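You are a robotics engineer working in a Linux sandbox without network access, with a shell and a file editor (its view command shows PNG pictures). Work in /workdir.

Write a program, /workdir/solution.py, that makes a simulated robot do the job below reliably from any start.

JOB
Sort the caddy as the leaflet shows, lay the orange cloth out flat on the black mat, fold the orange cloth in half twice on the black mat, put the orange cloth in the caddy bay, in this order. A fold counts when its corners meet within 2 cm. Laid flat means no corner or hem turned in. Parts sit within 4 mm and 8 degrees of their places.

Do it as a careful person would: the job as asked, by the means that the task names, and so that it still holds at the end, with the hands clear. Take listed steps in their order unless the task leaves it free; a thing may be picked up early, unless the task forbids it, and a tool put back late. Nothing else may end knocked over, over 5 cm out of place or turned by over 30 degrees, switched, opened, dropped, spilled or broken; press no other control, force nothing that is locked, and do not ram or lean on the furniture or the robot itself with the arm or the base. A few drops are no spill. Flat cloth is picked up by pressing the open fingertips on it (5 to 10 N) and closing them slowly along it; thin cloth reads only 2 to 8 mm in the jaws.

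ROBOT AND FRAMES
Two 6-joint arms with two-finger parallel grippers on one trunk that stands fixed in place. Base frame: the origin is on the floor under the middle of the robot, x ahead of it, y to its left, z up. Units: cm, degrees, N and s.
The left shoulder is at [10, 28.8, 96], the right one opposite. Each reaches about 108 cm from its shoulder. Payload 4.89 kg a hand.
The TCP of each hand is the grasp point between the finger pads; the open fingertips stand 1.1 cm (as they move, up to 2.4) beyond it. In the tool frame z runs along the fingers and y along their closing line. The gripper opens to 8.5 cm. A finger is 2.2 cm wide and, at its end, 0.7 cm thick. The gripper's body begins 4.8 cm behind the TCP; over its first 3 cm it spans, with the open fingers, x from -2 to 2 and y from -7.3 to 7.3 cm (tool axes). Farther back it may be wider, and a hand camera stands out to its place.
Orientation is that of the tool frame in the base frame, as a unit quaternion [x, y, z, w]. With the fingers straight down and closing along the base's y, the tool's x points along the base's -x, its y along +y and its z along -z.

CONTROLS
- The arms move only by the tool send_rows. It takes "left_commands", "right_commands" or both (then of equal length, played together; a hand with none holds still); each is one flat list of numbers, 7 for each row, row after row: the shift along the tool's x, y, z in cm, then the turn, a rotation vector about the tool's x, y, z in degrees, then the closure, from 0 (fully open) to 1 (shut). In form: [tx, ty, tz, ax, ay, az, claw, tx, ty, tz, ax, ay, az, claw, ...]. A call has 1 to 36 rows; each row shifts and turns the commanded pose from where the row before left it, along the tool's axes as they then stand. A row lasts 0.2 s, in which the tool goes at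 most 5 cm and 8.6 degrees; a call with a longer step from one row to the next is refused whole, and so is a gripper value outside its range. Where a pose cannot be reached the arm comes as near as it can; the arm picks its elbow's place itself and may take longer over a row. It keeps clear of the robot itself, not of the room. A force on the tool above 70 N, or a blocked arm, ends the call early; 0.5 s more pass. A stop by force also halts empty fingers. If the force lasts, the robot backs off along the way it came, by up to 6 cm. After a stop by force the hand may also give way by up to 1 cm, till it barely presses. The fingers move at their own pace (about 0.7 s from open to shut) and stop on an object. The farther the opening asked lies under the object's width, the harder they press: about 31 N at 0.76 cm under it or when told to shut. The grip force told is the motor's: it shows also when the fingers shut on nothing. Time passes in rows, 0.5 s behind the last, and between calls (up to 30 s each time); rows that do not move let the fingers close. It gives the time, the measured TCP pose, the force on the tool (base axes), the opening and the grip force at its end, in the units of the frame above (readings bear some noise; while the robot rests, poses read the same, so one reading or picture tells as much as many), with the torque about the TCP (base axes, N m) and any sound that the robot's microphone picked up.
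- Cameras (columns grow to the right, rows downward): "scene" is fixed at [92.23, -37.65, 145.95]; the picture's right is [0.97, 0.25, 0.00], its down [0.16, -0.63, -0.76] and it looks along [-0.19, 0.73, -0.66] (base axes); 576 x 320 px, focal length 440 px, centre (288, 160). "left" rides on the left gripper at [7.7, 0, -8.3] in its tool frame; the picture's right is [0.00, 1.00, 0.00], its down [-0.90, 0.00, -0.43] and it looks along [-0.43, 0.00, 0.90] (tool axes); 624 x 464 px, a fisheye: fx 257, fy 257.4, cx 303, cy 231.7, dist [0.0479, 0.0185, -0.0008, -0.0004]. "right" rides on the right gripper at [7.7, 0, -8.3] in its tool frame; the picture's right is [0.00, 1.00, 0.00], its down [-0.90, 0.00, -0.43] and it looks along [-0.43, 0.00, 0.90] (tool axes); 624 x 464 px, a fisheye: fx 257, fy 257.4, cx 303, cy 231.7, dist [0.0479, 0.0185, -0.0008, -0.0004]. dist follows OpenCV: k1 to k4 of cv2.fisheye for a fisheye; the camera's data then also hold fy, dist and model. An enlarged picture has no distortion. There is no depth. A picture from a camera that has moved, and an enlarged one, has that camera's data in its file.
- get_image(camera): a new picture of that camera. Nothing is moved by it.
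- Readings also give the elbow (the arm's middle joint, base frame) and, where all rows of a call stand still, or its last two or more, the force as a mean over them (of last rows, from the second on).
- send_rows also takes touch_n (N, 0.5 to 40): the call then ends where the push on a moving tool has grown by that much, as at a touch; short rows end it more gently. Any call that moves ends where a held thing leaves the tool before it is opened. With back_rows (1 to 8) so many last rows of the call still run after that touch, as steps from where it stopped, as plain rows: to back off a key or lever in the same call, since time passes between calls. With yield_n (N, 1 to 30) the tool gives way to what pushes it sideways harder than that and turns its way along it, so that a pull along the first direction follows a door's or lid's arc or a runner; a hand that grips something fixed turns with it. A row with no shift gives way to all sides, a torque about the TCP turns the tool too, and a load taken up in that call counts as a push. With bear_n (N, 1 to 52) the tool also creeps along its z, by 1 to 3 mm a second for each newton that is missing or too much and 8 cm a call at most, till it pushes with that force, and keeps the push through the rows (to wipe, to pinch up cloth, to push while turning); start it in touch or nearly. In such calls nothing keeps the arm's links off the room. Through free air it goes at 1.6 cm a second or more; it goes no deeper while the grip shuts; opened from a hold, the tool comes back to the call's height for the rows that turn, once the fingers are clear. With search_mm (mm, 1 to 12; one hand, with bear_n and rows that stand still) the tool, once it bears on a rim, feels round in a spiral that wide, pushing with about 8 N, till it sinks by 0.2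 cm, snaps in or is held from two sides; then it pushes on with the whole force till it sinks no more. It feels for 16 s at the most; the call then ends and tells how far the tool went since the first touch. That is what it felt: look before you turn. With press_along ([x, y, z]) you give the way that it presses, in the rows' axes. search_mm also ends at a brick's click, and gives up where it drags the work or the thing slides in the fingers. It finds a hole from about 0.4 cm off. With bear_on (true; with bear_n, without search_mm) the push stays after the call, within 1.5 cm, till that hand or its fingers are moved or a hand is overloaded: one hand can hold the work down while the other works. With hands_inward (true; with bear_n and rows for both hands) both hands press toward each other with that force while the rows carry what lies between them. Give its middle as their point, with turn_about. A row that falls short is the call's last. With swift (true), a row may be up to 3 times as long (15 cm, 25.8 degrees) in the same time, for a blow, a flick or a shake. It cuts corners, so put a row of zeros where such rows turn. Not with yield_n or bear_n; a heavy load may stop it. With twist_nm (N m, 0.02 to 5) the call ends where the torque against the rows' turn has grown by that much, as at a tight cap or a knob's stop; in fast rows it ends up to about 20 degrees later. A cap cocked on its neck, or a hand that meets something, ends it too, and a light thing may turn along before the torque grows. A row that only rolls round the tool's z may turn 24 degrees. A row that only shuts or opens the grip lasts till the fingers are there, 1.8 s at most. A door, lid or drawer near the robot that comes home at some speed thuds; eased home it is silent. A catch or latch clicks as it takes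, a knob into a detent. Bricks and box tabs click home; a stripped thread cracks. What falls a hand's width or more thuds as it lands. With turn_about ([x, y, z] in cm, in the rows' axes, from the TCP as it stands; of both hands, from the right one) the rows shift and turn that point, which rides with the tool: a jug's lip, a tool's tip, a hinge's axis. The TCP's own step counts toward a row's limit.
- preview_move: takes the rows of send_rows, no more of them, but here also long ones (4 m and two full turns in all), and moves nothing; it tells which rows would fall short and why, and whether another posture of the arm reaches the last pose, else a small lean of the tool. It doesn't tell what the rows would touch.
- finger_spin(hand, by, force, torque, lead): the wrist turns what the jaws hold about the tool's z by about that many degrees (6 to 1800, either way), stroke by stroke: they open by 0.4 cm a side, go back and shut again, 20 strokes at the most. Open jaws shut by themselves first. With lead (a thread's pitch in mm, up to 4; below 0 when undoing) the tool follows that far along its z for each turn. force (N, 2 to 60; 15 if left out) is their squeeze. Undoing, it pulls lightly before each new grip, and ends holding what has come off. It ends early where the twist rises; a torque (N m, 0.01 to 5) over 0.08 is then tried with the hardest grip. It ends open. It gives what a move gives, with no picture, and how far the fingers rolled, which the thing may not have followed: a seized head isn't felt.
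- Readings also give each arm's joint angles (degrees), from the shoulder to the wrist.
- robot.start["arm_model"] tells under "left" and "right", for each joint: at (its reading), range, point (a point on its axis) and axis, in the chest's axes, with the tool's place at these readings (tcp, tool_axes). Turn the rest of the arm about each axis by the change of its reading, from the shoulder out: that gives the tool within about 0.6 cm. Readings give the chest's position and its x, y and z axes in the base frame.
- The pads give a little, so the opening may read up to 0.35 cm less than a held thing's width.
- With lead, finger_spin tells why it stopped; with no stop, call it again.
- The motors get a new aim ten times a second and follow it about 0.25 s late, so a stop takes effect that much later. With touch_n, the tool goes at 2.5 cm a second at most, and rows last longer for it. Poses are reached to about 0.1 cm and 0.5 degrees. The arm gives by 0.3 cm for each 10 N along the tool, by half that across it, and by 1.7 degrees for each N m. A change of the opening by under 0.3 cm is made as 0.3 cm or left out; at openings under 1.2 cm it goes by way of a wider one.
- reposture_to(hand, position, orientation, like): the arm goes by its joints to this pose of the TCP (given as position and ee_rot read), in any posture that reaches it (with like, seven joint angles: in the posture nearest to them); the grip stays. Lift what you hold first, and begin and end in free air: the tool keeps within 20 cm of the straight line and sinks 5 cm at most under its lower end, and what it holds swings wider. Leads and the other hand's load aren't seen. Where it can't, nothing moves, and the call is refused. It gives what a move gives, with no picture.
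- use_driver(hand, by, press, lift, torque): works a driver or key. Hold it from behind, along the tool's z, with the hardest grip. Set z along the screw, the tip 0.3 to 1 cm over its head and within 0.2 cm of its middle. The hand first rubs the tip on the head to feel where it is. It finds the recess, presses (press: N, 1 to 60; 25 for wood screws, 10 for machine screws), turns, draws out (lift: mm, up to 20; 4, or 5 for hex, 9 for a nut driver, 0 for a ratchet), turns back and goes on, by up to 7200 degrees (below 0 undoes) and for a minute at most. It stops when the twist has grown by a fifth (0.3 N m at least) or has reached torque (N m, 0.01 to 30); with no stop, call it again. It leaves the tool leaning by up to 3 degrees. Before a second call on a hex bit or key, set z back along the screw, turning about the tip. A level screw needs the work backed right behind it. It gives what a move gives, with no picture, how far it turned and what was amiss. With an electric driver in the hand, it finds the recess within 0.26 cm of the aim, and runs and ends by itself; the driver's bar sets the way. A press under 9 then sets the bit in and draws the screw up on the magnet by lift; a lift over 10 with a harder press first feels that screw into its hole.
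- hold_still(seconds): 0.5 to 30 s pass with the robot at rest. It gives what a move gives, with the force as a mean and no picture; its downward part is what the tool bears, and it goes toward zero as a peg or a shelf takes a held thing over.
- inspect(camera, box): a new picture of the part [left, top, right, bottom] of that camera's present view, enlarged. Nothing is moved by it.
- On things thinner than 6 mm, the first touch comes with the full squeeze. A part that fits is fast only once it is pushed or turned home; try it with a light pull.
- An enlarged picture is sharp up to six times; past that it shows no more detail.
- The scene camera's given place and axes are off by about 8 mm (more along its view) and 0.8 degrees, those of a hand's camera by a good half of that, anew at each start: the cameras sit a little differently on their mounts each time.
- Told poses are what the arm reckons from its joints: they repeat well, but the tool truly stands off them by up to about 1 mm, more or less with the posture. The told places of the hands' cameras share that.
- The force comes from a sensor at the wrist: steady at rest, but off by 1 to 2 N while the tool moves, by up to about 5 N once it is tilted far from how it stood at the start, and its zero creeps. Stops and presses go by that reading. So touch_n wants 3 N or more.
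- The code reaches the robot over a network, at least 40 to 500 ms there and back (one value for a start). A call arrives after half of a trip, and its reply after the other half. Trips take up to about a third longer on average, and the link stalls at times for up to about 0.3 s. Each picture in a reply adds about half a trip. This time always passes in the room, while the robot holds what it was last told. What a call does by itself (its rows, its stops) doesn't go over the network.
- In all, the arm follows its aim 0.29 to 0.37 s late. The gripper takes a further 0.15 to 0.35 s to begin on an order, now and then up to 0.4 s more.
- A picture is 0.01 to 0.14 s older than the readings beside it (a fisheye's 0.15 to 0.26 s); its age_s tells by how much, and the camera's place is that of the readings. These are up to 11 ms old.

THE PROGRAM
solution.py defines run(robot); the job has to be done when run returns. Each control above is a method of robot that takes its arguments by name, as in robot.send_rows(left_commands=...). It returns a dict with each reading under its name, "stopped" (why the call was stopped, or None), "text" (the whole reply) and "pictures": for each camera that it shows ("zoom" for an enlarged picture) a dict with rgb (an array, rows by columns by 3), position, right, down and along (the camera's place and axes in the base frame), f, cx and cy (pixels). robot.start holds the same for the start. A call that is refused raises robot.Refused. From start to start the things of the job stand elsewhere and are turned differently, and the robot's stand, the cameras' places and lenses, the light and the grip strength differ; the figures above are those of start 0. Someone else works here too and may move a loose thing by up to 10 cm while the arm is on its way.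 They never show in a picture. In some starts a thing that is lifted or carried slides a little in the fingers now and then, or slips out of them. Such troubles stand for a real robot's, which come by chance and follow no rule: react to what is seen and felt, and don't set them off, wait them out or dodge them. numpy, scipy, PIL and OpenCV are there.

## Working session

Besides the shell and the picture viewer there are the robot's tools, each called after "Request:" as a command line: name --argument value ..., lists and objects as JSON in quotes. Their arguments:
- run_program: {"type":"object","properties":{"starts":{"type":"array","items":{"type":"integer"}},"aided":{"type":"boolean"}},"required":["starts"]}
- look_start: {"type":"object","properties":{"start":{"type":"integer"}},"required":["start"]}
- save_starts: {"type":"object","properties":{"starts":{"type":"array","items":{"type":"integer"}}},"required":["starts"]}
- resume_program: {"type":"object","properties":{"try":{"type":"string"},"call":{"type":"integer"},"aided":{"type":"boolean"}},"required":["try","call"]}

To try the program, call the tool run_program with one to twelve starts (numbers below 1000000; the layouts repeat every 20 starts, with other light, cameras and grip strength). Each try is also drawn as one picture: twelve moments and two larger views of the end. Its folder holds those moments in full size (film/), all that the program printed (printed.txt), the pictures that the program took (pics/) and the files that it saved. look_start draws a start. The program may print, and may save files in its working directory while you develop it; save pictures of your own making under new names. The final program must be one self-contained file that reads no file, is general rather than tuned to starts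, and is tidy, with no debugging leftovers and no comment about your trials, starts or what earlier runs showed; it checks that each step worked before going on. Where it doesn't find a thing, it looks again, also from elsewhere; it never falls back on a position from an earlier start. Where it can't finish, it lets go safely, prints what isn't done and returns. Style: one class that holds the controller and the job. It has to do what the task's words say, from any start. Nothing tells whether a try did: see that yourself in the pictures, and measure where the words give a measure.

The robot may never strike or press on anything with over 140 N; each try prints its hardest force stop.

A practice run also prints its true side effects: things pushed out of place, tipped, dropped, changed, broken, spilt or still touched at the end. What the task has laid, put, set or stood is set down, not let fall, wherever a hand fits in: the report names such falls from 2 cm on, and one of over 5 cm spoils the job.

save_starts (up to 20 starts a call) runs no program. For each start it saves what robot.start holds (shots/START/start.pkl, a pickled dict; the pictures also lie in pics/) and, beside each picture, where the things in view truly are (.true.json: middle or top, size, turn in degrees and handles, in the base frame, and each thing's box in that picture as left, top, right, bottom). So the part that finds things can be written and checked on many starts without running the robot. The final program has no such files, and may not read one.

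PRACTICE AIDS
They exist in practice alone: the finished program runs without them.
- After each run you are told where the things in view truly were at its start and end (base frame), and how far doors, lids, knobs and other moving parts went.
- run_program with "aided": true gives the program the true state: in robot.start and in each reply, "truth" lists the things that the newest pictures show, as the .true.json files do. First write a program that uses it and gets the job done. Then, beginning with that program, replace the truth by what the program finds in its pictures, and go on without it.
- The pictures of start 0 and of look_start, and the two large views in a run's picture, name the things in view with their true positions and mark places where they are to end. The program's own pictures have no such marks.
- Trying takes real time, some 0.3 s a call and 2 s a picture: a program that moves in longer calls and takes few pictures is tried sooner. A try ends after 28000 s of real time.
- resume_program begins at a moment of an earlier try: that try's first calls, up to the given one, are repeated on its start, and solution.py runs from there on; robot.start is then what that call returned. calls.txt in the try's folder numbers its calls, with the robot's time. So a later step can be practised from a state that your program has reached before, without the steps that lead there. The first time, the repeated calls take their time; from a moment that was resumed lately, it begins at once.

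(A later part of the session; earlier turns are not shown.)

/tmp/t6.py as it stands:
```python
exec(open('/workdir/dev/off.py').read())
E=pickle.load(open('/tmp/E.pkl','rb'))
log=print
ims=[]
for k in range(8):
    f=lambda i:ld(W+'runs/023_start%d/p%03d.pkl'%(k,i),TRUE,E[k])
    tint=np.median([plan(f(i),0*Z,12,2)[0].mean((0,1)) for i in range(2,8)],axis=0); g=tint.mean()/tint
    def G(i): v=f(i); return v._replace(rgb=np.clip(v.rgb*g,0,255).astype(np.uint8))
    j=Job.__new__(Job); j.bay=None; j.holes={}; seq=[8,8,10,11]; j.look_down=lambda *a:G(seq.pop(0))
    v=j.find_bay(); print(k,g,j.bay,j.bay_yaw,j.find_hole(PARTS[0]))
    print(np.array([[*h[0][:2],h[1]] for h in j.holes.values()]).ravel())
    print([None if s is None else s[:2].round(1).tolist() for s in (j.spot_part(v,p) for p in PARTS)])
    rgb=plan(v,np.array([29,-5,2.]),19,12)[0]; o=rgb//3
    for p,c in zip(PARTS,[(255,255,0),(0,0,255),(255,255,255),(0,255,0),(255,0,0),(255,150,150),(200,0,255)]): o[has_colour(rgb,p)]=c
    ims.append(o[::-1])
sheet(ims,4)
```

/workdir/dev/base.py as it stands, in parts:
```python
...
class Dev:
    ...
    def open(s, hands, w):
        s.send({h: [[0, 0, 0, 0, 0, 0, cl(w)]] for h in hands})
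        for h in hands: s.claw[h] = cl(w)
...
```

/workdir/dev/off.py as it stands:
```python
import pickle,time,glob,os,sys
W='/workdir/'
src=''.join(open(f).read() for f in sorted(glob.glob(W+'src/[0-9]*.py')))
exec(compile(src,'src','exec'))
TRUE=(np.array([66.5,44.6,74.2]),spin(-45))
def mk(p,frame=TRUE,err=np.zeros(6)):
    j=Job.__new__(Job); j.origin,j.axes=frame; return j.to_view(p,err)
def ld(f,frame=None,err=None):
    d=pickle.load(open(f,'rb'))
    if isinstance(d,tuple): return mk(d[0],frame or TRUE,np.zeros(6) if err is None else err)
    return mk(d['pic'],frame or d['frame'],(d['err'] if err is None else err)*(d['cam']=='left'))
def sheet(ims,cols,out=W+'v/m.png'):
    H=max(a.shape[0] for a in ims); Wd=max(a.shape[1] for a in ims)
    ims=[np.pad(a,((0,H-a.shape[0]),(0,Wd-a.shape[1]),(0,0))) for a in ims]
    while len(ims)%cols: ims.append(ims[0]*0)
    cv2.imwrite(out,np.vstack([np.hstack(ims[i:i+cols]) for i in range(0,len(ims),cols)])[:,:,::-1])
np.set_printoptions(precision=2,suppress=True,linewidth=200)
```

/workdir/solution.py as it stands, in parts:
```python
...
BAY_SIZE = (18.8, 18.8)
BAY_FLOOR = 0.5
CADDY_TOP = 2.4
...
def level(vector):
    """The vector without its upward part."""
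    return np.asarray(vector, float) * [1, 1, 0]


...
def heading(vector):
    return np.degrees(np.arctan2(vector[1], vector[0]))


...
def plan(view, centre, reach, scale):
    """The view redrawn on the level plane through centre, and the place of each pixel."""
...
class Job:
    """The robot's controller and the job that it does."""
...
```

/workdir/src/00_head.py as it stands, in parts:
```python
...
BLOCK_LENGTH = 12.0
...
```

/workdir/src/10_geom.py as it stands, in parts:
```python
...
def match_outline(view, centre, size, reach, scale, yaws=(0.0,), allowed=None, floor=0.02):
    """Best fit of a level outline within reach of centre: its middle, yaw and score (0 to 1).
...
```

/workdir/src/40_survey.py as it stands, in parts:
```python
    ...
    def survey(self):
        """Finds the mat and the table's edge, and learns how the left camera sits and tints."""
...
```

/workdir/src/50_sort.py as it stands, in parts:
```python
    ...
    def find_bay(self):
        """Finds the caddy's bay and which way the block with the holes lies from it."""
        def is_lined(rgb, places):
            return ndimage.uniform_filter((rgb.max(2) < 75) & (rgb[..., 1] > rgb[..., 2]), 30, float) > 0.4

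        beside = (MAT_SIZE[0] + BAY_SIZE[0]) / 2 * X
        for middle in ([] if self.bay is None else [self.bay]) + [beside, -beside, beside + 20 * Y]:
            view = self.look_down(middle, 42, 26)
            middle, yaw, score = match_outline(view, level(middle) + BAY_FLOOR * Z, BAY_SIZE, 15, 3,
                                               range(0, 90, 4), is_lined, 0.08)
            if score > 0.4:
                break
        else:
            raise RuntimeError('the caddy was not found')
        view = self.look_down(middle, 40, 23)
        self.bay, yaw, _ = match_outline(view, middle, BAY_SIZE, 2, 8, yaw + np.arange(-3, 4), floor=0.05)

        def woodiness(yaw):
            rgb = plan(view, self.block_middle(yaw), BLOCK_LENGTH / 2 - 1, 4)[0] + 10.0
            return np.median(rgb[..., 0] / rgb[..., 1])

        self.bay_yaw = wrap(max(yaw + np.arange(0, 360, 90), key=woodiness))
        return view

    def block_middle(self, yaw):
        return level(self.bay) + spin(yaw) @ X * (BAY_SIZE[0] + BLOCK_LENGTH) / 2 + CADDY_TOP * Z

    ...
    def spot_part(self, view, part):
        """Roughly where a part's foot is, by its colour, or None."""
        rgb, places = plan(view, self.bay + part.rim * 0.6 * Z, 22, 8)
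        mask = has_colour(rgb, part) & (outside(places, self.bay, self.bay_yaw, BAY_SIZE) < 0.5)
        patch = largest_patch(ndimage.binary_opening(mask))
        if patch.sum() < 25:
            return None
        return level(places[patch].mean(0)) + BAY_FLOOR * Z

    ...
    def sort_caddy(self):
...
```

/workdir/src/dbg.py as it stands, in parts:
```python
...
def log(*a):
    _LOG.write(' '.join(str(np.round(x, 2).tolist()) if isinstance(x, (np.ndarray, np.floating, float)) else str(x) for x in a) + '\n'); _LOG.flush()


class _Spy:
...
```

View /workdir/v/m.png

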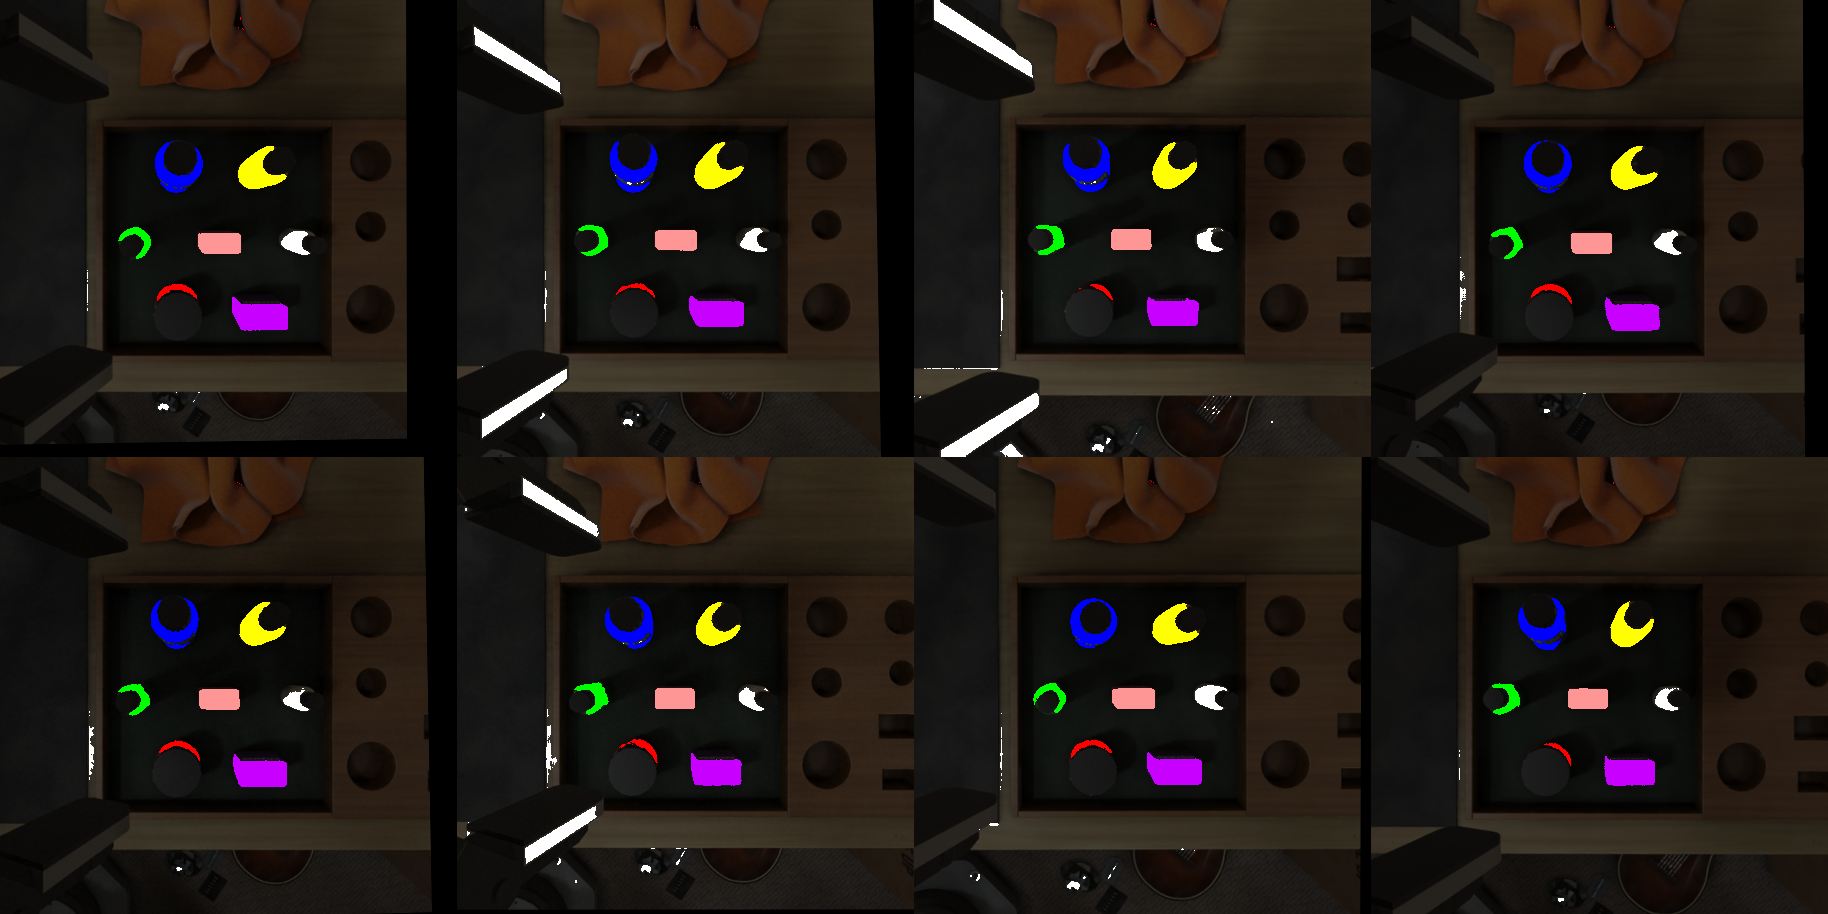

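```bash
cd /workdir && python3 - <<'EOF'
s=open('src/50_sort.py').read()
s=s.replace("level(middle) + BAY_FLOOR * Z, BAY_SIZE, 15","level(middle) + CADDY_TOP * Z, BAY_SIZE, 15")
s=s.replace('''        def woodiness(yaw):
            rgb = plan(view, self.block_middle(yaw), BLOCK_LENGTH / 2 - 1, 4)[0] + 10.0
            return np.median(rgb[..., 0] / rgb[..., 1])
''','''        def woodiness(yaw):
            red, green, _ = cv2.split(plan(view, self.block_middle(yaw), BLOCK_LENGTH / 2, 4)[0] + 1.0)
            return np.mean((red > 1.28 * green) & (red < 1.7 * green))
''')
s=s.replace("plan(view, self.bay + part.rim * 0.6 * Z, 22, 8)","plan(view, level(self.bay) + (BAY_FLOOR + part.rim * 0.7) * Z, 22, 8)")
open('src/50_sort.py','w').write(s)
EOF
python3 /tmp/t6.py
cat > /tmp/run1.py <<'EOF'


def run(robot):
    spy = _Spy(robot); j = Job(spy); spy.job = j
    try:
        j.survey(); log('frame', j.origin, heading(j.axes[:, 0]), 'edge', j.table_edge, j.mount_error, j.gains, 't', j.state['time_s'])
        j.sort_caddy()
    except Exception:
        log(_tb.format_exc())
EOF
cat > mk.sh <<'EOF'
cat /workdir/src/[0-9]*.py /workdir/src/dbg.py $1 > /workdir/solution.py; python3 -m py_compile /workdir/solution.py; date
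EOF
sh mk.sh /tmp/run1.py
```

```text
0 [0.98 1.02 1.  ] [28.  -6.   2.4] -0.3068541773615152 (array([46.88,  0.51,  0.4 ]), np.float64(0.0))
[ 46.88   0.51   0.    40.63   0.54   0.    46.83  -4.06   0.    40.66  -4.87   0.    40.62 -11.64   0.    46.82 -12.84  -0.02  46.81  -8.46  -0.14]
[[30.8, -0.6], [24.5, -0.8], [34.1, -6.1], [21.7, -5.7], [24.5, -9.8], [28.1, -6.1], [31.4, -11.9]]
1 [1.01 0.99 1.  ] [27.99 -5.91  2.4 ] -0.0018753777189317589 (array([46.82,  0.66,  0.4 ]), np.float64(0.0))
[ 46.82   0.66   0.    40.61   0.66   0.    46.8   -3.92   0.    40.64  -4.72   0.    40.61 -11.49   0.    46.79 -12.66   0.02  46.79  -8.31  -0.  ]
[[30.9, -0.6], [24.6, -0.4], [34.2, -6.0], [21.9, -5.8], [25.4, -9.7], [28.1, -5.9], [31.3, -11.8]]
2 [0.98 1.01 1.  ] [27.97 -5.91  2.4 ] -0.16811993303684858 (array([46.79,  0.65,  0.4 ]), np.float64(0.0))
[ 46.79   0.65   0.    40.57   0.72   0.    46.78  -3.96   0.    40.59  -4.71   0.    40.55 -11.55   0.    46.8  -12.78  -0.23  46.82  -8.35  -0.01]
[[31.0, -0.6], [24.6, -0.7], [34.1, -6.1], [21.9, -6.0], None, [28.0, -5.9], [31.4, -11.8]]
3 [0.97 1.   1.04] [28.14 -6.04  2.4 ] 0.04226222790413203 (array([46.86,  0.49,  0.4 ]), np.float64(0.0))
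[ 46.86   0.49   0.    40.66   0.52   0.    46.91  -4.06   0.    40.7   -4.88   0.    40.7  -11.67   0.    46.92 -12.88   0.02  46.89  -8.48  -0.02]
[[31.0, -0.6], [24.7, -0.7], [34.3, -6.1], [21.8, -5.8], [25.0, -9.9], [28.2, -6.1], [31.5, -12.0]]
4 [0.97 1.02 1.01] [28.06 -5.96  2.4 ] -0.018710787440028298 (array([46.82,  0.6 ,  0.4 ]), np.float64(0.0))
[ 46.82   0.6    0.    40.59   0.62   0.    46.83  -3.99   0.    40.66  -4.78   0.    40.61 -11.61   0.    46.82 -12.81  -0.    46.81  -8.41  -0.01]
[[31.0, -0.5], [24.6, -0.6], [34.1, -6.2], [21.7, -5.9], [25.0, -9.9], [28.1, -6.1], [31.4, -11.9]]
5 [0.98 1.   1.02] [28.02 -5.93  2.4 ] 0.010362735246644661 (array([46.82,  0.63,  0.4 ]), np.float64(0.0))
[ 46.82   0.63   0.    40.68   0.66   0.    46.84  -3.95   0.    40.66  -4.73   0.    40.62 -11.51   0.    46.82 -12.71  -0.01  46.82  -8.33  -0.01]
[[31.0, -0.6], [24.8, -0.6], [34.0, -6.1], [21.8, -5.7], [25.7, -9.9], [28.1, -6.0], [31.3, -11.9]]
6 [0.87 1.02 1.15] [28.08 -5.87  2.4 ] 0.03379195025914328 (array([46.83,  0.64,  0.4 ]), np.float64(0.0))
[ 46.83   0.64   0.    40.6    0.64   0.    46.83  -3.96   0.    40.64  -4.76   0.    40.64 -11.55   0.    46.83 -12.74  -0.01  46.83  -8.36  -0.01]
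[[30.8, -0.4], [24.5, -0.5], [34.1, -5.9], [21.6, -5.6], [24.5, -9.8], [28.1, -6.0], [31.4, -11.8]]
7 [0.96 1.01 1.04] [27.98 -6.04  2.4 ] -0.1840866962287464 (array([46.78,  0.53,  0.4 ]), np.float64(0.0))
[ 46.78   0.53   0.    40.55   0.58   0.    46.81  -4.07   0.    40.57  -4.86   0.    40.53 -11.7    0.    46.78 -12.94  -0.01  46.78  -8.5   -0.3 ]
[[31.0, -0.8], [24.6, -0.8], [34.1, -6.2], [21.7, -6.1], [26.0, -10.4], [28.0, -6.1], [31.4, -12.0]]
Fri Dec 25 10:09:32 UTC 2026
```

```bash
cd /workdir && python3 - <<'EOF'
s=open('src/50_sort.py').read()
s=s.replace('''        rgb, places = plan(view, level(self.bay) + (BAY_FLOOR + part.rim * 0.7) * Z, 22, 8)
''','''        if part.name == 'red pot':
            def is_lid(rgb, places):
                return ndimage.uniform_filter((np.ptp(rgb, axis=2) < 0.15 * rgb.max(2)) & (rgb.max(2) < 150), 25, float) > 0.8
            rim, _, score = match_outline(view, level(self.bay) + (BAY_FLOOR + part.rim) * Z, part.size, 22, 10, allowed=is_lid, floor=0.03)
            log('lid', score)
            return rim - part.rim * Z if score > 0.35 else None
        rgb, places = plan(view, level(self.bay) + (BAY_FLOOR + part.rim * 0.7) * Z, 22, 8)
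''')
open('src/50_sort.py','w').write(s)
EOF
python3 /tmp/t6.py | grep -A1 lid;  sh mk.sh /tmp/run1.py
```

```text
lid 0.7382699377940198
[[30.8, -0.6], [24.5, -0.8], [34.1, -6.1], [21.7, -5.7], [24.7, -11.7], [28.1, -6.1], [31.4, -11.9]]
--
lid 0.7465980426766018
[[30.9, -0.6], [24.6, -0.4], [34.2, -6.0], [21.9, -5.8], [24.7, -11.6], [28.1, -5.9], [31.3, -11.8]]
--
lid 0.787660373235081
[[31.0, -0.6], [24.6, -0.7], [34.1, -6.1], [21.9, -6.0], [24.7, -11.6], [28.0, -5.9], [31.4, -11.8]]
--
lid 0.7961083919366722
[[31.0, -0.6], [24.7, -0.7], [34.3, -6.1], [21.8, -5.8], [24.8, -11.8], [28.2, -6.1], [31.5, -12.0]]
--
lid 0.7944276222803679
[[31.0, -0.5], [24.6, -0.6], [34.1, -6.2], [21.7, -5.9], [24.8, -11.7], [28.1, -6.1], [31.4, -11.9]]
--
lid 0.815292365669357
[[31.0, -0.6], [24.8, -0.6], [34.0, -6.1], [21.8, -5.7], [24.7, -11.6], [28.1, -6.0], [31.3, -11.9]]
--
lid 0.763070492532555
[[30.8, -0.4], [24.5, -0.5], [34.1, -5.9], [21.6, -5.6], [24.8, -11.6], [28.1, -6.0], [31.4, -11.8]]
--
lid 0.8204391026689014
[[31.0, -0.8], [24.6, -0.8], [34.1, -6.2], [21.7, -6.1], [24.6, -11.8], [28.0, -6.1], [31.4, -12.0]]
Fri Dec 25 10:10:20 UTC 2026
```

Request:
run_program --starts '[0,1,2,3,4,5,6,7,8,9]' --aided true

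```text
start 0: the program ran to its end; ended at 297 s after 202 calls; force stops 0; side effects: none; picture: runs/024_start0/film.png
truly, at the start (base frame, cm): blue guitar polish bottle middle [83.8, 27.0, 79.1], turned -45.0 degrees; yellow fretboard oil bottle middle [88.5, 22.3, 78.6], turned -45.0 degrees; green string cleaner bottle middle [77.4, 25.3, 78.1], turned -45.0 degrees; white nut lubricant bottle middle [86.8, 15.9, 77.6], turned -45.0 degrees; red wax pot middle [75.7, 18.9, 76.5], turned -45.0 degrees; purple coarse fret eraser middle [80.4, 14.2, 76.7], turned -45.0 degrees; pink fine fret eraser middle [82.1, 20.6, 76.7], turned -45.0 degrees; orange cloth middle [96.6, 35.7, 75.6], its own corners [[96.6, 45.8, 74.1], [87.1, 35.0, 74.1], [99.2, 26.5, 74.1], [108.1, 36.4, 74.2]], 32% lying open; black mat top [66.5, 44.6, 74.2], turned -45.0 degrees; caddy bay top [82.1, 20.6, 74.7], turned -45.0 degrees
truly, at the end (base frame, cm): blue guitar polish bottle middle [95.6, 16.3, 79.1], turned -45.0 degrees; yellow fretboard oil bottle middle [100.1, 11.9, 78.6], turned -52.0 degrees; green string cleaner bottle middle [91.7, 12.5, 78.1], turned -46.0 degrees; white nut lubricant bottle middle [96.8, 8.8, 77.6], turned -45.0 degrees; red wax pot middle [87.1, 7.7, 76.5], turned -45.0 degrees; purple coarse fret eraser middle [93.7, 5.7, 76.7], turned -45.0 degrees; pink fine fret eraser middle [90.6, 2.5, 76.7], turned -44.0 degrees; orange cloth middle [96.6, 35.7, 75.6], its own corners [[96.6, 45.8, 74.1], [87.1, 35.0, 74.1], [99.2, 26.5, 74.1], [108.1, 36.4, 74.2]], 32% lying open; black mat top [66.5, 44.6, 74.2], turned -45.0 degrees; care kit caddy middle [86.3, 16.4, 75.3], turned -45.0 degrees

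start 1: the program ran to its end; ended at 296 s after 200 calls; force stops 0; side effects: none; picture: runs/024_start1/film.png
truly, at the start (base frame, cm): blue guitar polish bottle middle [83.8, 27.0, 79.1], turned -45.0 degrees; yellow fretboard oil bottle middle [88.5, 22.3, 78.6], turned -45.0 degrees; green string cleaner bottle middle [77.4, 25.2, 78.1], turned -45.0 degrees; white nut lubricant bottle middle [86.8, 15.9, 77.6], turned -45.0 degrees; red wax pot middle [75.7, 18.9, 76.5], turned -45.0 degrees; purple coarse fret eraser middle [80.4, 14.2, 76.7], turned -45.0 degrees; pink fine fret eraser middle [82.1, 20.6, 76.7], turned -45.0 degrees; orange cloth middle [96.6, 35.7, 75.6], its own corners [[96.6, 45.8, 74.1], [87.1, 35.0, 74.1], [99.2, 26.5, 74.1], [108.1, 36.4, 74.2]], 32% lying open; black mat top [66.5, 44.6, 74.2], turned -45.0 degrees; caddy bay top [82.1, 20.6, 74.7], turned -45.0 degrees; blue t-shirt middle [32.9, 81.8, 77.1], its own corners (two of the hem, then the upper outer ends) [[25.4, 80.7, 74.4], [29.5, 80.1, 74.4], [39.2, 78.3, 74.3], [22.3, 84.5, 74.3]], the middle of its top edge [43.8, 88.8, 75.6], 18% lying open
truly, at the end (base frame, cm): blue guitar polish bottle middle [95.6, 16.3, 79.1], turned -45.0 degrees; yellow fretboard oil bottle middle [100.0, 12.0, 78.6], turned -45.0 degrees; green string cleaner bottle middle [91.8, 12.5, 78.1], turned -45.0 degrees; white nut lubricant bottle middle [96.9, 8.7, 77.6], turned -45.0 degrees; red wax pot middle [87.0, 7.7, 76.5], turned -45.0 degrees; purple coarse fret eraser middle [93.7, 5.5, 76.7], turned -45.0 degrees; pink fine fret eraser middle [90.6, 2.4, 76.7], turned -45.0 degrees; orange cloth middle [96.6, 35.7, 75.6], its own corners [[96.6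, 45.8, 74.1], [87.1, 35.0, 74.1], [99.2, 26.5, 74.1], [108.1, 36.4, 74.2]], 32% lying open; black mat top [66.5, 44.6, 74.2], turned -45.0 degrees; caddy bay top [82.1, 20.6, 74.7], turned -45.0 degrees; care kit caddy middle [86.3, 16.3, 75.3], turned -45.0 degrees

start 2: the program ran to its end; ended at 369 s after 206 calls; force stops 0; side effects: none; picture: runs/024_start2/film.png
truly, at the start (base frame, cm): blue guitar polish bottle middle [83.8, 27.0, 79.1], turned -45.0 degrees; yellow fretboard oil bottle middle [88.5, 22.3, 78.6], turned -45.0 degrees; green string cleaner bottle middle [77.4, 25.2, 78.1], turned -45.0 degrees; white nut lubricant bottle middle [86.8, 15.9, 77.6], turned -45.0 degrees; red wax pot middle [75.7, 18.9, 76.5], turned -45.0 degrees; purple coarse fret eraser middle [80.4, 14.2, 76.7], turned -45.0 degrees; pink fine fret eraser middle [82.1, 20.6, 76.7], turned -45.0 degrees; orange cloth middle [96.6, 35.7, 75.6], its own corners [[96.6, 45.8, 74.1], [87.1, 35.0, 74.1], [99.2, 26.5, 74.1], [108.1, 36.4, 74.2]], 32% lying open; black mat top [66.5, 44.6, 74.2], turned -45.0 degrees; caddy bay top [82.1, 20.6, 74.7], turned -45.0 degrees; blue t-shirt middle [32.9, 81.8, 77.1], its own corners (two of the hem, then the upper outer ends) [[25.4, 80.7, 74.4], [29.5, 80.1, 74.4], [39.2, 78.3, 74.3], [22.3, 84.5, 74.3]], the middle of its top edge [43.8, 88.8, 75.6], 18% lying open; care kit caddy middle [86.3, 16.3, 75.3], turned -45.0 degrees
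truly, at the end (base frame, cm): blue guitar polish bottle middle [95.7, 16.4, 79.1], turned -45.0 degrees; yellow fretboard oil bottle middle [100.0, 11.9, 78.6], turned -45.0 degrees; green string cleaner bottle middle [91.9, 12.5, 78.1], turned -45.0 degrees; white nut lubricant bottle middle [96.8, 8.7, 77.6], turned -45.0 degrees; red wax pot middle [87.2, 7.7, 76.5], turned -45.0 degrees; purple coarse fret eraser middle [93.8, 5.6, 76.7], turned -45.0 degrees; pink fine fret eraser middle [90.2, 2.8, 77.7], turned -45.0 degrees; orange cloth middle [96.6, 35.7, 75.6], its own corners [[96.6, 45.8, 74.1], [87.1, 35.0, 74.1], [99.2, 26.5, 74.1], [108.1, 36.4, 74.2]], 32% lying open; black mat top [66.5, 44.6, 74.2], turned -45.0 degrees; caddy bay top [82.1, 20.6, 74.7], turned -45.0 degrees; care kit caddy middle [86.3, 16.3, 75.3], turned -45.0 degrees

start 3: the program ran to its end; ended at 317 s after 202 calls; force stops 0; side effects: none; picture: runs/024_start3/film.png
truly, at the start (base frame, cm): blue guitar polish bottle middle [83.8, 27.0, 79.1], turned -45.0 degrees; yellow fretboard oil bottle middle [88.5, 22.3, 78.6], turned -45.0 degrees; green string cleaner bottle middle [77.4, 25.2, 78.1], turned -45.0 degrees; white nut lubricant bottle middle [86.8, 15.9, 77.6], turned -45.0 degrees; red wax pot middle [75.7, 18.9, 76.5], turned -45.0 degrees; purple coarse fret eraser middle [80.4, 14.2, 76.7], turned -45.0 degrees; pink fine fret eraser middle [82.1, 20.6, 76.7], turned -45.0 degrees; orange cloth middle [96.6, 35.7, 75.6], its own corners [[96.6, 45.8, 74.1], [87.1, 35.0, 74.1], [99.2, 26.5, 74.1], [108.1, 36.4, 74.2]], 32% lying open; black mat top [66.5, 44.6, 74.2], turned -45.0 degrees; caddy bay top [82.1, 20.6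, 74.7], turned -45.0 degrees; care kit caddy middle [86.3, 16.3, 75.3], turned -45.0 degrees
truly, at the end (base frame, cm): blue guitar polish bottle middle [95.6, 16.3, 79.1], turned -45.0 degrees; yellow fretboard oil bottle middle [100.0, 11.9, 78.6], turned -45.0 degrees; green string cleaner bottle middle [91.8, 12.4, 78.1], turned -40.0 degrees; white nut lubricant bottle middle [96.8, 8.6, 77.6], turned -45.0 degrees; red wax pot middle [87.0, 7.7, 76.5], turned -45.0 degrees; purple coarse fret eraser middle [93.8, 5.5, 76.7], turned -45.0 degrees; pink fine fret eraser middle [90.6, 2.4, 76.7], turned -45.0 degrees; orange cloth middle [96.6, 35.7, 75.6], its own corners [[96.6, 45.8, 74.1], [87.1, 35.0, 74.1], [99.2, 26.5, 74.1], [108.1, 36.4, 74.2]], 32% lying open; black mat top [66.5, 44.6, 74.2], turned -45.0 degrees; caddy bay top [82.1, 20.6, 74.7], turned -45.0 degrees; care kit caddy middle [86.3, 16.3, 75.3], turned -45.0 degrees

start 4: the program ran to its end; ended at 390 s after 201 calls; force stops 0; side effects: none; picture: runs/024_start4/film.png
truly, at the start (base frame, cm): blue guitar polish bottle middle [83.8, 27.0, 79.1], turned -45.0 degrees; yellow fretboard oil bottle middle [88.5, 22.3, 78.6], turned -45.0 degrees; green string cleaner bottle middle [77.4, 25.3, 78.1], turned -45.0 degrees; white nut lubricant bottle middle [86.8, 15.9, 77.6], turned -45.0 degrees; red wax pot middle [75.7, 18.9, 76.5], turned -45.0 degrees; purple coarse fret eraser middle [80.4, 14.2, 76.7], turned -45.0 degrees; pink fine fret eraser middle [82.1, 20.6, 76.7], turned -45.0 degrees; orange cloth middle [96.6, 35.7, 75.6], its own corners [[96.6, 45.8, 74.1], [87.1, 35.0, 74.1], [99.2, 26.5, 74.1], [108.1, 36.4, 74.2]], 32%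 lying open; black mat top [66.5, 44.6, 74.2], turned -45.0 degrees; caddy bay top [82.1, 20.6, 74.7], turned -45.0 degrees; blue t-shirt middle [32.8, 81.8, 77.1], its own corners (two of the hem, then the upper outer ends) [[25.4, 80.7, 74.4], [29.5, 80.1, 74.4], [39.2, 78.4, 74.3], [22.3, 84.5, 74.3]], the middle of its top edge [43.8, 88.8, 75.6], 18% lying open
truly, at the end (base frame, cm): blue guitar polish bottle middle [95.7, 16.4, 79.1], turned -45.0 degrees; yellow fretboard oil bottle middle [100.0, 12.0, 78.6], turned -45.0 degrees; green string cleaner bottle middle [91.9, 12.5, 78.1], turned -44.0 degrees; white nut lubricant bottle middle [96.8, 8.7, 77.6], turned -45.0 degrees; red wax pot middle [87.0, 7.7, 76.5], turned -46.0 degrees; purple coarse fret eraser middle [93.7, 5.6, 76.7], turned -45.0 degrees; pink fine fret eraser middle [90.6, 2.4, 76.7], turned -45.0 degrees; orange cloth middle [96.6, 35.7, 75.6], its own corners [[96.6, 45.8, 74.1], [87.1, 35.0, 74.1], [99.2, 26.5, 74.1], [108.1, 36.4, 74.2]], 32% lying open; black mat top [66.5, 44.6, 74.2], turned -45.0 degrees; caddy bay top [82.1, 20.6, 74.7], turned -45.0 degrees; care kit caddy middle [86.3, 16.4, 75.3], turned -45.0 degrees

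start 5: the program ran to its end; ended at 362 s after 203 calls; force stops 0; side effects: none; picture: runs/024_start5/film.png
truly, at the start (base frame, cm): blue guitar polish bottle middle [83.8, 27.0, 79.1], turned -45.0 degrees; yellow fretboard oil bottle middle [88.5, 22.3, 78.6], turned -45.0 degrees; green string cleaner bottle middle [77.4, 25.2, 78.1], turned -45.0 degrees; white nut lubricant bottle middle [86.8, 15.9, 77.6], turned -45.0 degrees; red wax pot middle [75.7, 18.9, 76.5], turned -45.0 degrees; purple coarse fret eraser middle [80.4, 14.2, 76.7], turned -45.0 degrees; pink fine fret eraser middle [82.1, 20.6, 76.7], turned -45.0 degrees; orange cloth middle [96.6, 35.7, 75.6], its own corners [[96.6, 45.8, 74.1], [87.1, 35.0, 74.1], [99.2, 26.5, 74.1], [108.1, 36.4, 74.2]], 32% lying open; black mat top [66.5, 44.6, 74.2], turned -45.0 degrees; caddy bay top [82.1, 20.6, 74.7], turned -45.0 degrees; blue t-shirt middle [32.9, 81.8, 77.1], its own corners (two of the hem, then the upper outer ends) [[25.4, 80.7, 74.4], [29.5, 80.1, 74.4], [39.2, 78.3, 74.3], [22.3, 84.5, 74.3]], the middle of its top edge [43.8, 88.8, 75.6], 18% lying open
truly, at the end (base frame, cm): blue guitar polish bottle middle [95.7, 16.4, 79.1], turned -45.0 degrees; yellow fretboard oil bottle middle [100.0, 12.0, 78.6], turned -46.0 degrees; green string cleaner bottle middle [91.8, 12.6, 78.1], turned -45.0 degrees; white nut lubricant bottle middle [96.8, 8.7, 77.6], turned -45.0 degrees; red wax pot middle [87.0, 7.6, 76.5], turned -45.0 degrees; purple coarse fret eraser middle [93.6, 5.6, 76.7], turned -45.0 degrees; pink fine fret eraser middle [90.7, 2.5, 76.7], turned -45.0 degrees; orange cloth middle [96.6, 35.7, 75.6], its own corners [[96.6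, 45.8, 74.1], [87.1, 35.0, 74.1], [99.2, 26.5, 74.1], [108.1, 36.4, 74.2]], 32% lying open; black mat top [66.5, 44.6, 74.2], turned -45.0 degrees; caddy bay top [82.1, 20.6, 74.7], turned -45.0 degrees; care kit caddy middle [86.3, 16.3, 75.3], turned -45.0 degrees

start 6: the program ran to its end; ended at 306 s after 203 calls; force stops 0; side effects: none; picture: runs/024_start6/film.png
truly, at the start (base frame, cm): blue guitar polish bottle middle [83.8, 27.0, 79.1], turned -45.0 degrees; yellow fretboard oil bottle middle [88.5, 22.3, 78.6], turned -45.0 degrees; green string cleaner bottle middle [77.4, 25.2, 78.1], turned -45.0 degrees; white nut lubricant bottle middle [86.8, 15.9, 77.6], turned -45.0 degrees; red wax pot middle [75.7, 18.9, 76.5], turned -45.0 degrees; purple coarse fret eraser middle [80.4, 14.2, 76.7], turned -45.0 degrees; pink fine fret eraser middle [82.1, 20.6, 76.7], turned -45.0 degrees; orange cloth middle [96.6, 35.7, 75.6], its own corners [[96.6, 45.8, 74.1], [87.1, 35.0, 74.1], [99.2, 26.5, 74.1], [108.1, 36.4, 74.2]], 32% lying open; black mat top [66.5, 44.6, 74.2], turned -45.0 degrees; caddy bay top [82.1, 20.6, 74.7], turned -45.0 degrees; care kit caddy middle [86.3, 16.3, 75.3], turned -45.0 degrees; blue t-shirt middle [32.9, 81.8, 77.1], its own corners (two of the hem, then the upper outer ends) [[25.4, 80.7, 74.4], [29.5, 80.1, 74.4], [39.2, 78.3, 74.3], [22.3, 84.5, 74.3]], the middle of its top edge [43.8, 88.8, 75.6], 18% lying open
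truly, at the end (base frame, cm): blue guitar polish bottle middle [95.8, 16.3, 79.1], turned -45.0 degrees; yellow fretboard oil bottle middle [100.1, 12.0, 78.6], turned -45.0 degrees; green string cleaner bottle middle [91.8, 12.5, 78.1], turned -45.0 degrees; white nut lubricant bottle middle [96.8, 8.7, 77.6], turned -45.0 degrees; red wax pot middle [87.0, 7.7, 76.5], turned -45.0 degrees; purple coarse fret eraser middle [93.8, 5.6, 76.7], turned -45.0 degrees; pink fine fret eraser middle [90.7, 2.5, 76.7], turned -45.0 degrees; orange cloth middle [96.6, 35.7, 75.6], its own corners [[96.6, 45.8, 74.1], [87.1, 35.0, 74.1], [99.2, 26.5, 74.1], [108.1, 36.4, 74.2]], 32% lying open; black mat top [66.5, 44.6, 74.2], turned -45.0 degrees; caddy bay top [82.1, 20.6, 74.7], turned -45.0 degrees; care kit caddy middle [86.3, 16.3, 75.3], turned -45.0 degrees

start 7: the program ran to its end; ended at 296 s after 203 calls; force stops 0; side effects: none; picture: runs/024_start7/film.png
truly, at the start (base frame, cm): blue guitar polish bottle middle [83.8, 27.0, 79.1], turned -45.0 degrees; yellow fretboard oil bottle middle [88.5, 22.3, 78.6], turned -45.0 degrees; green string cleaner bottle middle [77.4, 25.2, 78.1], turned -45.0 degrees; white nut lubricant bottle middle [86.8, 15.9, 77.6], turned -45.0 degrees; red wax pot middle [75.7, 18.9, 76.5], turned -45.0 degrees; purple coarse fret eraser middle [80.4, 14.2, 76.7], turned -45.0 degrees; pink fine fret eraser middle [82.1, 20.6, 76.7], turned -45.0 degrees; orange cloth middle [96.6, 35.7, 75.6], its own corners [[96.6, 45.8, 74.1], [87.1, 35.0, 74.1], [99.2, 26.5, 74.1], [108.1, 36.4, 74.2]], 32% lying open; black mat top [66.5, 44.6, 74.2], turned -45.0 degrees; caddy bay top [82.1, 20.6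, 74.7], turned -45.0 degrees
truly, at the end (base frame, cm): blue guitar polish bottle middle [95.6, 16.3, 79.1], turned -46.0 degrees; yellow fretboard oil bottle middle [100.0, 11.9, 78.6], turned -45.0 degrees; green string cleaner bottle middle [91.7, 12.5, 78.1], turned -45.0 degrees; white nut lubricant bottle middle [96.7, 8.6, 77.6], turned -44.0 degrees; red wax pot middle [87.0, 7.7, 76.5], turned -45.0 degrees; purple coarse fret eraser middle [93.7, 5.7, 76.7], turned -45.0 degrees; pink fine fret eraser middle [90.6, 2.5, 76.7], turned -45.0 degrees; orange cloth middle [96.6, 35.7, 75.6], its own corners [[96.6, 45.8, 74.1], [87.1, 35.0, 74.1], [99.2, 26.5, 74.1], [108.1, 36.4, 74.2]], 32% lying open; black mat top [66.5, 44.6, 74.2], turned -45.0 degrees; caddy bay top [82.1, 20.6, 74.7], turned -45.0 degrees; care kit caddy middle [86.3, 16.3, 75.3], turned -45.0 degrees

start 8: the program ran to its end; ended at 365 s after 203 calls; force stops 0; side effects: none; picture: runs/024_start8/film.png
truly, at the start (base frame, cm): blue guitar polish bottle middle [83.8, 27.0, 79.1], turned -45.0 degrees; yellow fretboard oil bottle middle [88.5, 22.3, 78.6], turned -45.0 degrees; green string cleaner bottle middle [77.4, 25.2, 78.1], turned -45.0 degrees; white nut lubricant bottle middle [86.8, 15.9, 77.6], turned -45.0 degrees; red wax pot middle [75.7, 18.9, 76.5], turned -45.0 degrees; purple coarse fret eraser middle [80.4, 14.2, 76.7], turned -45.0 degrees; pink fine fret eraser middle [82.1, 20.6, 76.7], turned -45.0 degrees; orange cloth middle [96.6, 35.7, 75.6], its own corners [[96.6, 45.8, 74.1], [87.1, 35.0, 74.1], [99.2, 26.5, 74.1], [108.1, 36.4, 74.2]], 32% lying open; black mat top [66.5, 44.6, 74.2], turned -45.0 degrees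; caddy bay top [82.1, 20.6, 74.7], turned -45.0 degrees
truly, at the end (base frame, cm): blue guitar polish bottle middle [95.6, 16.3, 79.1], turned -45.0 degrees; yellow fretboard oil bottle middle [99.9, 11.9, 78.6], turned -45.0 degrees; green string cleaner bottle middle [91.7, 12.5, 78.1], turned -45.0 degrees; white nut lubricant bottle middle [96.7, 8.7, 77.6], turned -45.0 degrees; red wax pot middle [86.9, 7.8, 76.5], turned -40.0 degrees; purple coarse fret eraser middle [93.6, 5.6, 76.7], turned -45.0 degrees; pink fine fret eraser middle [90.5, 2.4, 76.7], turned -45.0 degrees; orange cloth middle [96.6, 35.7, 75.6], its own corners [[96.6, 45.8, 74.1], [87.1, 35.0, 74.1], [99.2, 26.5, 74.1], [108.1, 36.4, 74.2]], 32% lying open; black mat top [66.5, 44.6, 74.2], turned -45.0 degrees; caddy bay top [82.0, 20.6, 74.7], turned -45.0 degrees; care kit caddy middle [86.2, 16.3, 75.3], turned -45.0 degrees

start 9: the program ran to its end; ended at 314 s after 200 calls; force stops 0; side effects: none; picture: runs/024_start9/film.png
truly, at the start (base frame, cm): blue guitar polish bottle middle [83.8, 27.0, 79.1], turned -45.0 degrees; yellow fretboard oil bottle middle [88.5, 22.3, 78.6], turned -45.0 degrees; green string cleaner bottle middle [77.4, 25.2, 78.1], turned -45.0 degrees; white nut lubricant bottle middle [86.8, 15.9, 77.6], turned -45.0 degrees; red wax pot middle [75.7, 18.9, 76.5], turned -45.0 degrees; purple coarse fret eraser middle [80.4, 14.2, 76.7], turned -45.0 degrees; pink fine fret eraser middle [82.1, 20.6, 76.7], turned -45.0 degrees; orange cloth middle [96.6, 35.7, 75.6], its own corners [[96.6, 45.8, 74.1], [87.1, 35.0, 74.1], [99.2, 26.5, 74.1], [108.1, 36.4, 74.2]], 32% lying open; black mat top [66.5, 44.6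, 74.2], turned -45.0 degrees; caddy bay top [82.1, 20.6, 74.7], turned -45.0 degrees
truly, at the end (base frame, cm): blue guitar polish bottle middle [95.7, 16.3, 79.1], turned -45.0 degrees; yellow fretboard oil bottle middle [100.0, 12.0, 78.6], turned -45.0 degrees; green string cleaner bottle middle [91.8, 12.5, 78.1], turned -44.0 degrees; white nut lubricant bottle middle [96.8, 8.6, 77.6], turned -45.0 degrees; red wax pot middle [87.1, 7.7, 76.5], turned -45.0 degrees; purple coarse fret eraser middle [93.7, 5.6, 76.7], turned -46.0 degrees; pink fine fret eraser middle [90.6, 2.5, 76.7], turned -45.0 degrees; orange cloth middle [96.6, 35.7, 75.6], its own corners [[96.6, 45.8, 74.1], [87.1, 35.0, 74.1], [99.2, 26.5, 74.1], [108.1, 36.4, 74.2]], 32% lying open; black mat top [66.5, 44.6, 74.2], turned -45.0 degrees; caddy bay top [82.1, 20.6, 74.7], turned -45.0 degrees; care kit caddy middle [86.3, 16.3, 75.3], turned -45.0 degrees
```

```bash
cd /workdir; grep -v -e ' pic ' -e 'true' runs/024_start0/log.txt | cut -c1-260 | head -90; grep -h -e STOP runs/024_start*/log.txt | cut -c8-90 | sort | uniq -c | sort -rn | head; grep -e search runs/024_start*/log.txt | cut -c1-400; grep -A14 'pink eraser hole' runs/024_start2/log.txt | cut -c1-400
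```

```text
frame [66.55, 44.55, 74.21] -44.94 edge -19.92 [-0.37, 0.27, 0.59, -0.18, -0.37, 0.19] [0.98, 1.02, 1.0] t 38.1
bay [27.92, -6.05, 2.4] -0.02
yellow bottle [30.98, -0.76, 0.5]
blue bottle [24.58, -0.77, 0.5]
white bottle [33.95, -6.16, 0.5]
green bottle [21.71, -6.18, 0.5]
lid 0.82
red pot [24.6, -11.78, 0.5]
pink eraser [27.93, -6.04, 0.5]
purple eraser [31.3, -11.94, 0.5]
yellow bottle hole [46.7, 0.5, 0.4] 0.0 part [31.2, -0.35, 0.5] 0.0
grip [-0.61, 0.0, 5.73] 180.0 20.0 0.0 2.7
held [0.01, -0.12, 0.05] 2.67 27.0 [0.3, -1.2, 0.3]
carried 3.1 True 2.67 [0.5, -1.5, 0.6]
over [-0.02, 0.0, 2.49]
  #51 STOP stopped in row 12 (left hand): the force on the tool changed by as much as was asked; the commanded pose now lies on the row's line, as far along as t
down [-0.0, 0.02, 0.11] [0.3, -0.9, 0.8]
seen [0.01, -0.0, 0.0]
blue bottle hole [40.47, 0.51, 0.4] 0.0 part [24.59, -0.33, 0.5] 0.0
grip [-0.58, 0.16, 6.49] 165.0 20.0 0.0 3.2
held [-0.02, -0.0, -0.01] 3.19 30.1 [0.4, -1.9, 0.0]
carried 3.1 True 3.19 [0.5, -0.9, -0.5]
over [-0.03, -0.0, 2.55]
  #75 STOP stopped in row 13 (left hand): the force on the tool changed by as much as was asked; the commanded pose now lies on the row's line, as far along as t
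down [-0.07, -0.01, 0.12] [1.5, -0.7, 0.8]
seen [0.04, -0.02, -0.0]
white bottle hole [46.69, -4.13, 0.4] 0.0 part [34.48, -6.09, 0.5] 0.0
grip [-0.4, -0.69, 5.12] -120.0 26.0 0.0 1.9
held [0.05, 0.04, 0.03] 1.89 22.9 [0.6, -1.5, 0.6]
carried 3.1 True 1.89 [0.7, -1.7, -0.5]
over [-0.0, 0.06, 2.45]
  #100 STOP stopped in row 12 (left hand): the force on the tool changed by as much as was asked; the commanded pose now lies on the row's line, as far along as t
down [-0.0, 0.03, 0.1] [-0.1, -1.9, 1.1]
seen [-0.04, 0.11, -0.0]
green bottle hole [40.5, -4.91, 0.4] 0.0 part [21.28, -6.06, 0.5] 0.0
grip [-0.95, -0.26, 5.08] -165.0 33.0 0.0 2.3
held [0.04, -0.06, -0.02] 2.29 27.2 [0.3, -2.0, 0.5]
carried 5.1 True 2.29 [-0.6, -2.7, -0.1]
over [0.06, 0.01, 2.42]
  #125 STOP stopped in row 12 (left hand): the force on the tool changed by as much as was asked; the commanded pose now lies on the row's line, as far along as t
down [-0.02, -0.03, 0.16] [0.8, -2.2, 0.7]
seen [-0.07, -0.07, 0.0]
red pot hole [40.48, -11.68, 0.4] 0.0 part [24.57, -11.78, 0.5] -0.0
grip [-0.75, 0.0, 4.99] 180.0 26.0 0.0 3.8
held [-0.06, 0.08, 0.04] 3.81 28.1 [0.8, -1.2, 0.3]
carried 5.1 True 3.81 [-0.4, -1.2, -0.8]
over [0.0, 0.03, 2.42]
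  #149 STOP stopped in row 12 (left hand): the force on the tool changed by as much as was asked; the commanded pose now lies on the row's line, as far along as t
down [0.02, 0.03, 0.11] [0.6, -1.7, 0.1]
seen [-0.08, -0.01, 0.0]
pink eraser hole [46.72, -12.88, 0.4] -0.02 part [27.91, -6.09, 0.5] 0.0
grip [-0.8, -0.0, 5.13] -180.0 26.0 -0.02 1.5
held [0.0, -0.01, 0.05] 1.4 20.7 [0.4, -1.2, -0.3]
carried 4.6 True 1.4 [0.1, -1.5, -0.3]
over [-0.07, 0.02, 2.45]
  #173 STOP stopped in row 12 (left hand): the force on the tool changed by as much as was asked; the commanded pose now lies on the row's line, as far along as t
down [0.03, -0.02, 0.09] [0.1, -1.5, 0.4]
seen [0.02, -0.0, -0.0]
purple eraser hole [46.68, -8.5, 0.4] 0.0 part [31.19, -11.8, 0.5] -0.0
grip [-0.0, -0.76, 5.01] -90.0 26.0 0.0 3.6
held [-0.05, 0.06, 0.06] 3.41 17.8 [0.0, -1.2, 0.0]
carried 4.6 True 3.41 [-0.2, -1.3, -0.5]
over [-0.02, -0.02, 2.51]
  #196 STOP stopped in row 11 (left hand): the force on the tool changed by as much as was asked; the commanded pose now lies on the row's line, as far along as t
down [-0.03, 0.0, 0.46] [-0.5, -1.7, -0.3]
seen [-0.08, 0.06, -0.0]
     26 STOP stopped in row 12 (left hand): the force on the tool changed by as much as was
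     17 STOP stopped in row 13 (left hand): the force on the tool changed by as much as was
     13 TOP stopped in row 12 (left hand): the force on the tool changed by as much as was 
     10 TOP stopped in row 13 (left hand): the force on the tool changed by as much as was 
      2 STOP stopped in row 5 (left hand): the force on the tool changed by as much as was 
      1 STOP stopped in row 5 (left hand): it sank and bears again, or is held from two sid
      1 STOP stopped in row 3 (left hand): the force on the tool changed by as much as was 
      1 STOP stopped in row 11 (left hand): the force on the tool changed by as much as was
runs/024_start2/log.txt:search [-0.37, -0.05, 1.98] [0.6, 0.4, 6.7] time_s: 301.3
runs/024_start5/log.txt:search [0.12, 0.06, 0.08] [-2.4, 1.4, 1.4] time_s: 299.7
runs/024_start8/log.txt:search [-0.18, -0.1, 0.11] [1.3, -1.1, 6.7] time_s: 268.2
pink eraser hole [46.76, -12.91, 0.4] -0.0 part [27.96, -6.07, 0.5] 0.02
grip [-0.8, -0.0, 5.13] -179.98 26.0 -0.02 1.5
held [0.04, -0.07, -0.02] 1.4 17.3 [0.0, 0.4, -0.1]
carried 4.6 True 1.4 [0.1, 0.5, 0.0]
  #170 pic p034 left
over [0.01, -0.03, 2.5]
  #171 STOP stopped in row 3 (left hand): the force on the tool changed by as much as was asked; the commanded pose now lies on the row's line, as far along as th
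down [-0.0, -0.04, 2.48] [0.8, -0.2, 1.0]
search [-0.37, -0.05, 1.98] [0.6, 0.4, 6.7] time_s: 301.3
left_position: [89.75, 3.24, 81.53]
left_ee_rot: [0.897, -0.377, 0.212, 0.087]
left_contact_force: [0.6, 0.4, 6.7]
left_mean force: [0.26, 1.58, 7.41]
left_wrist_torque: [-0.14, -0.11, 0.01]
left_opening: 1.4
```

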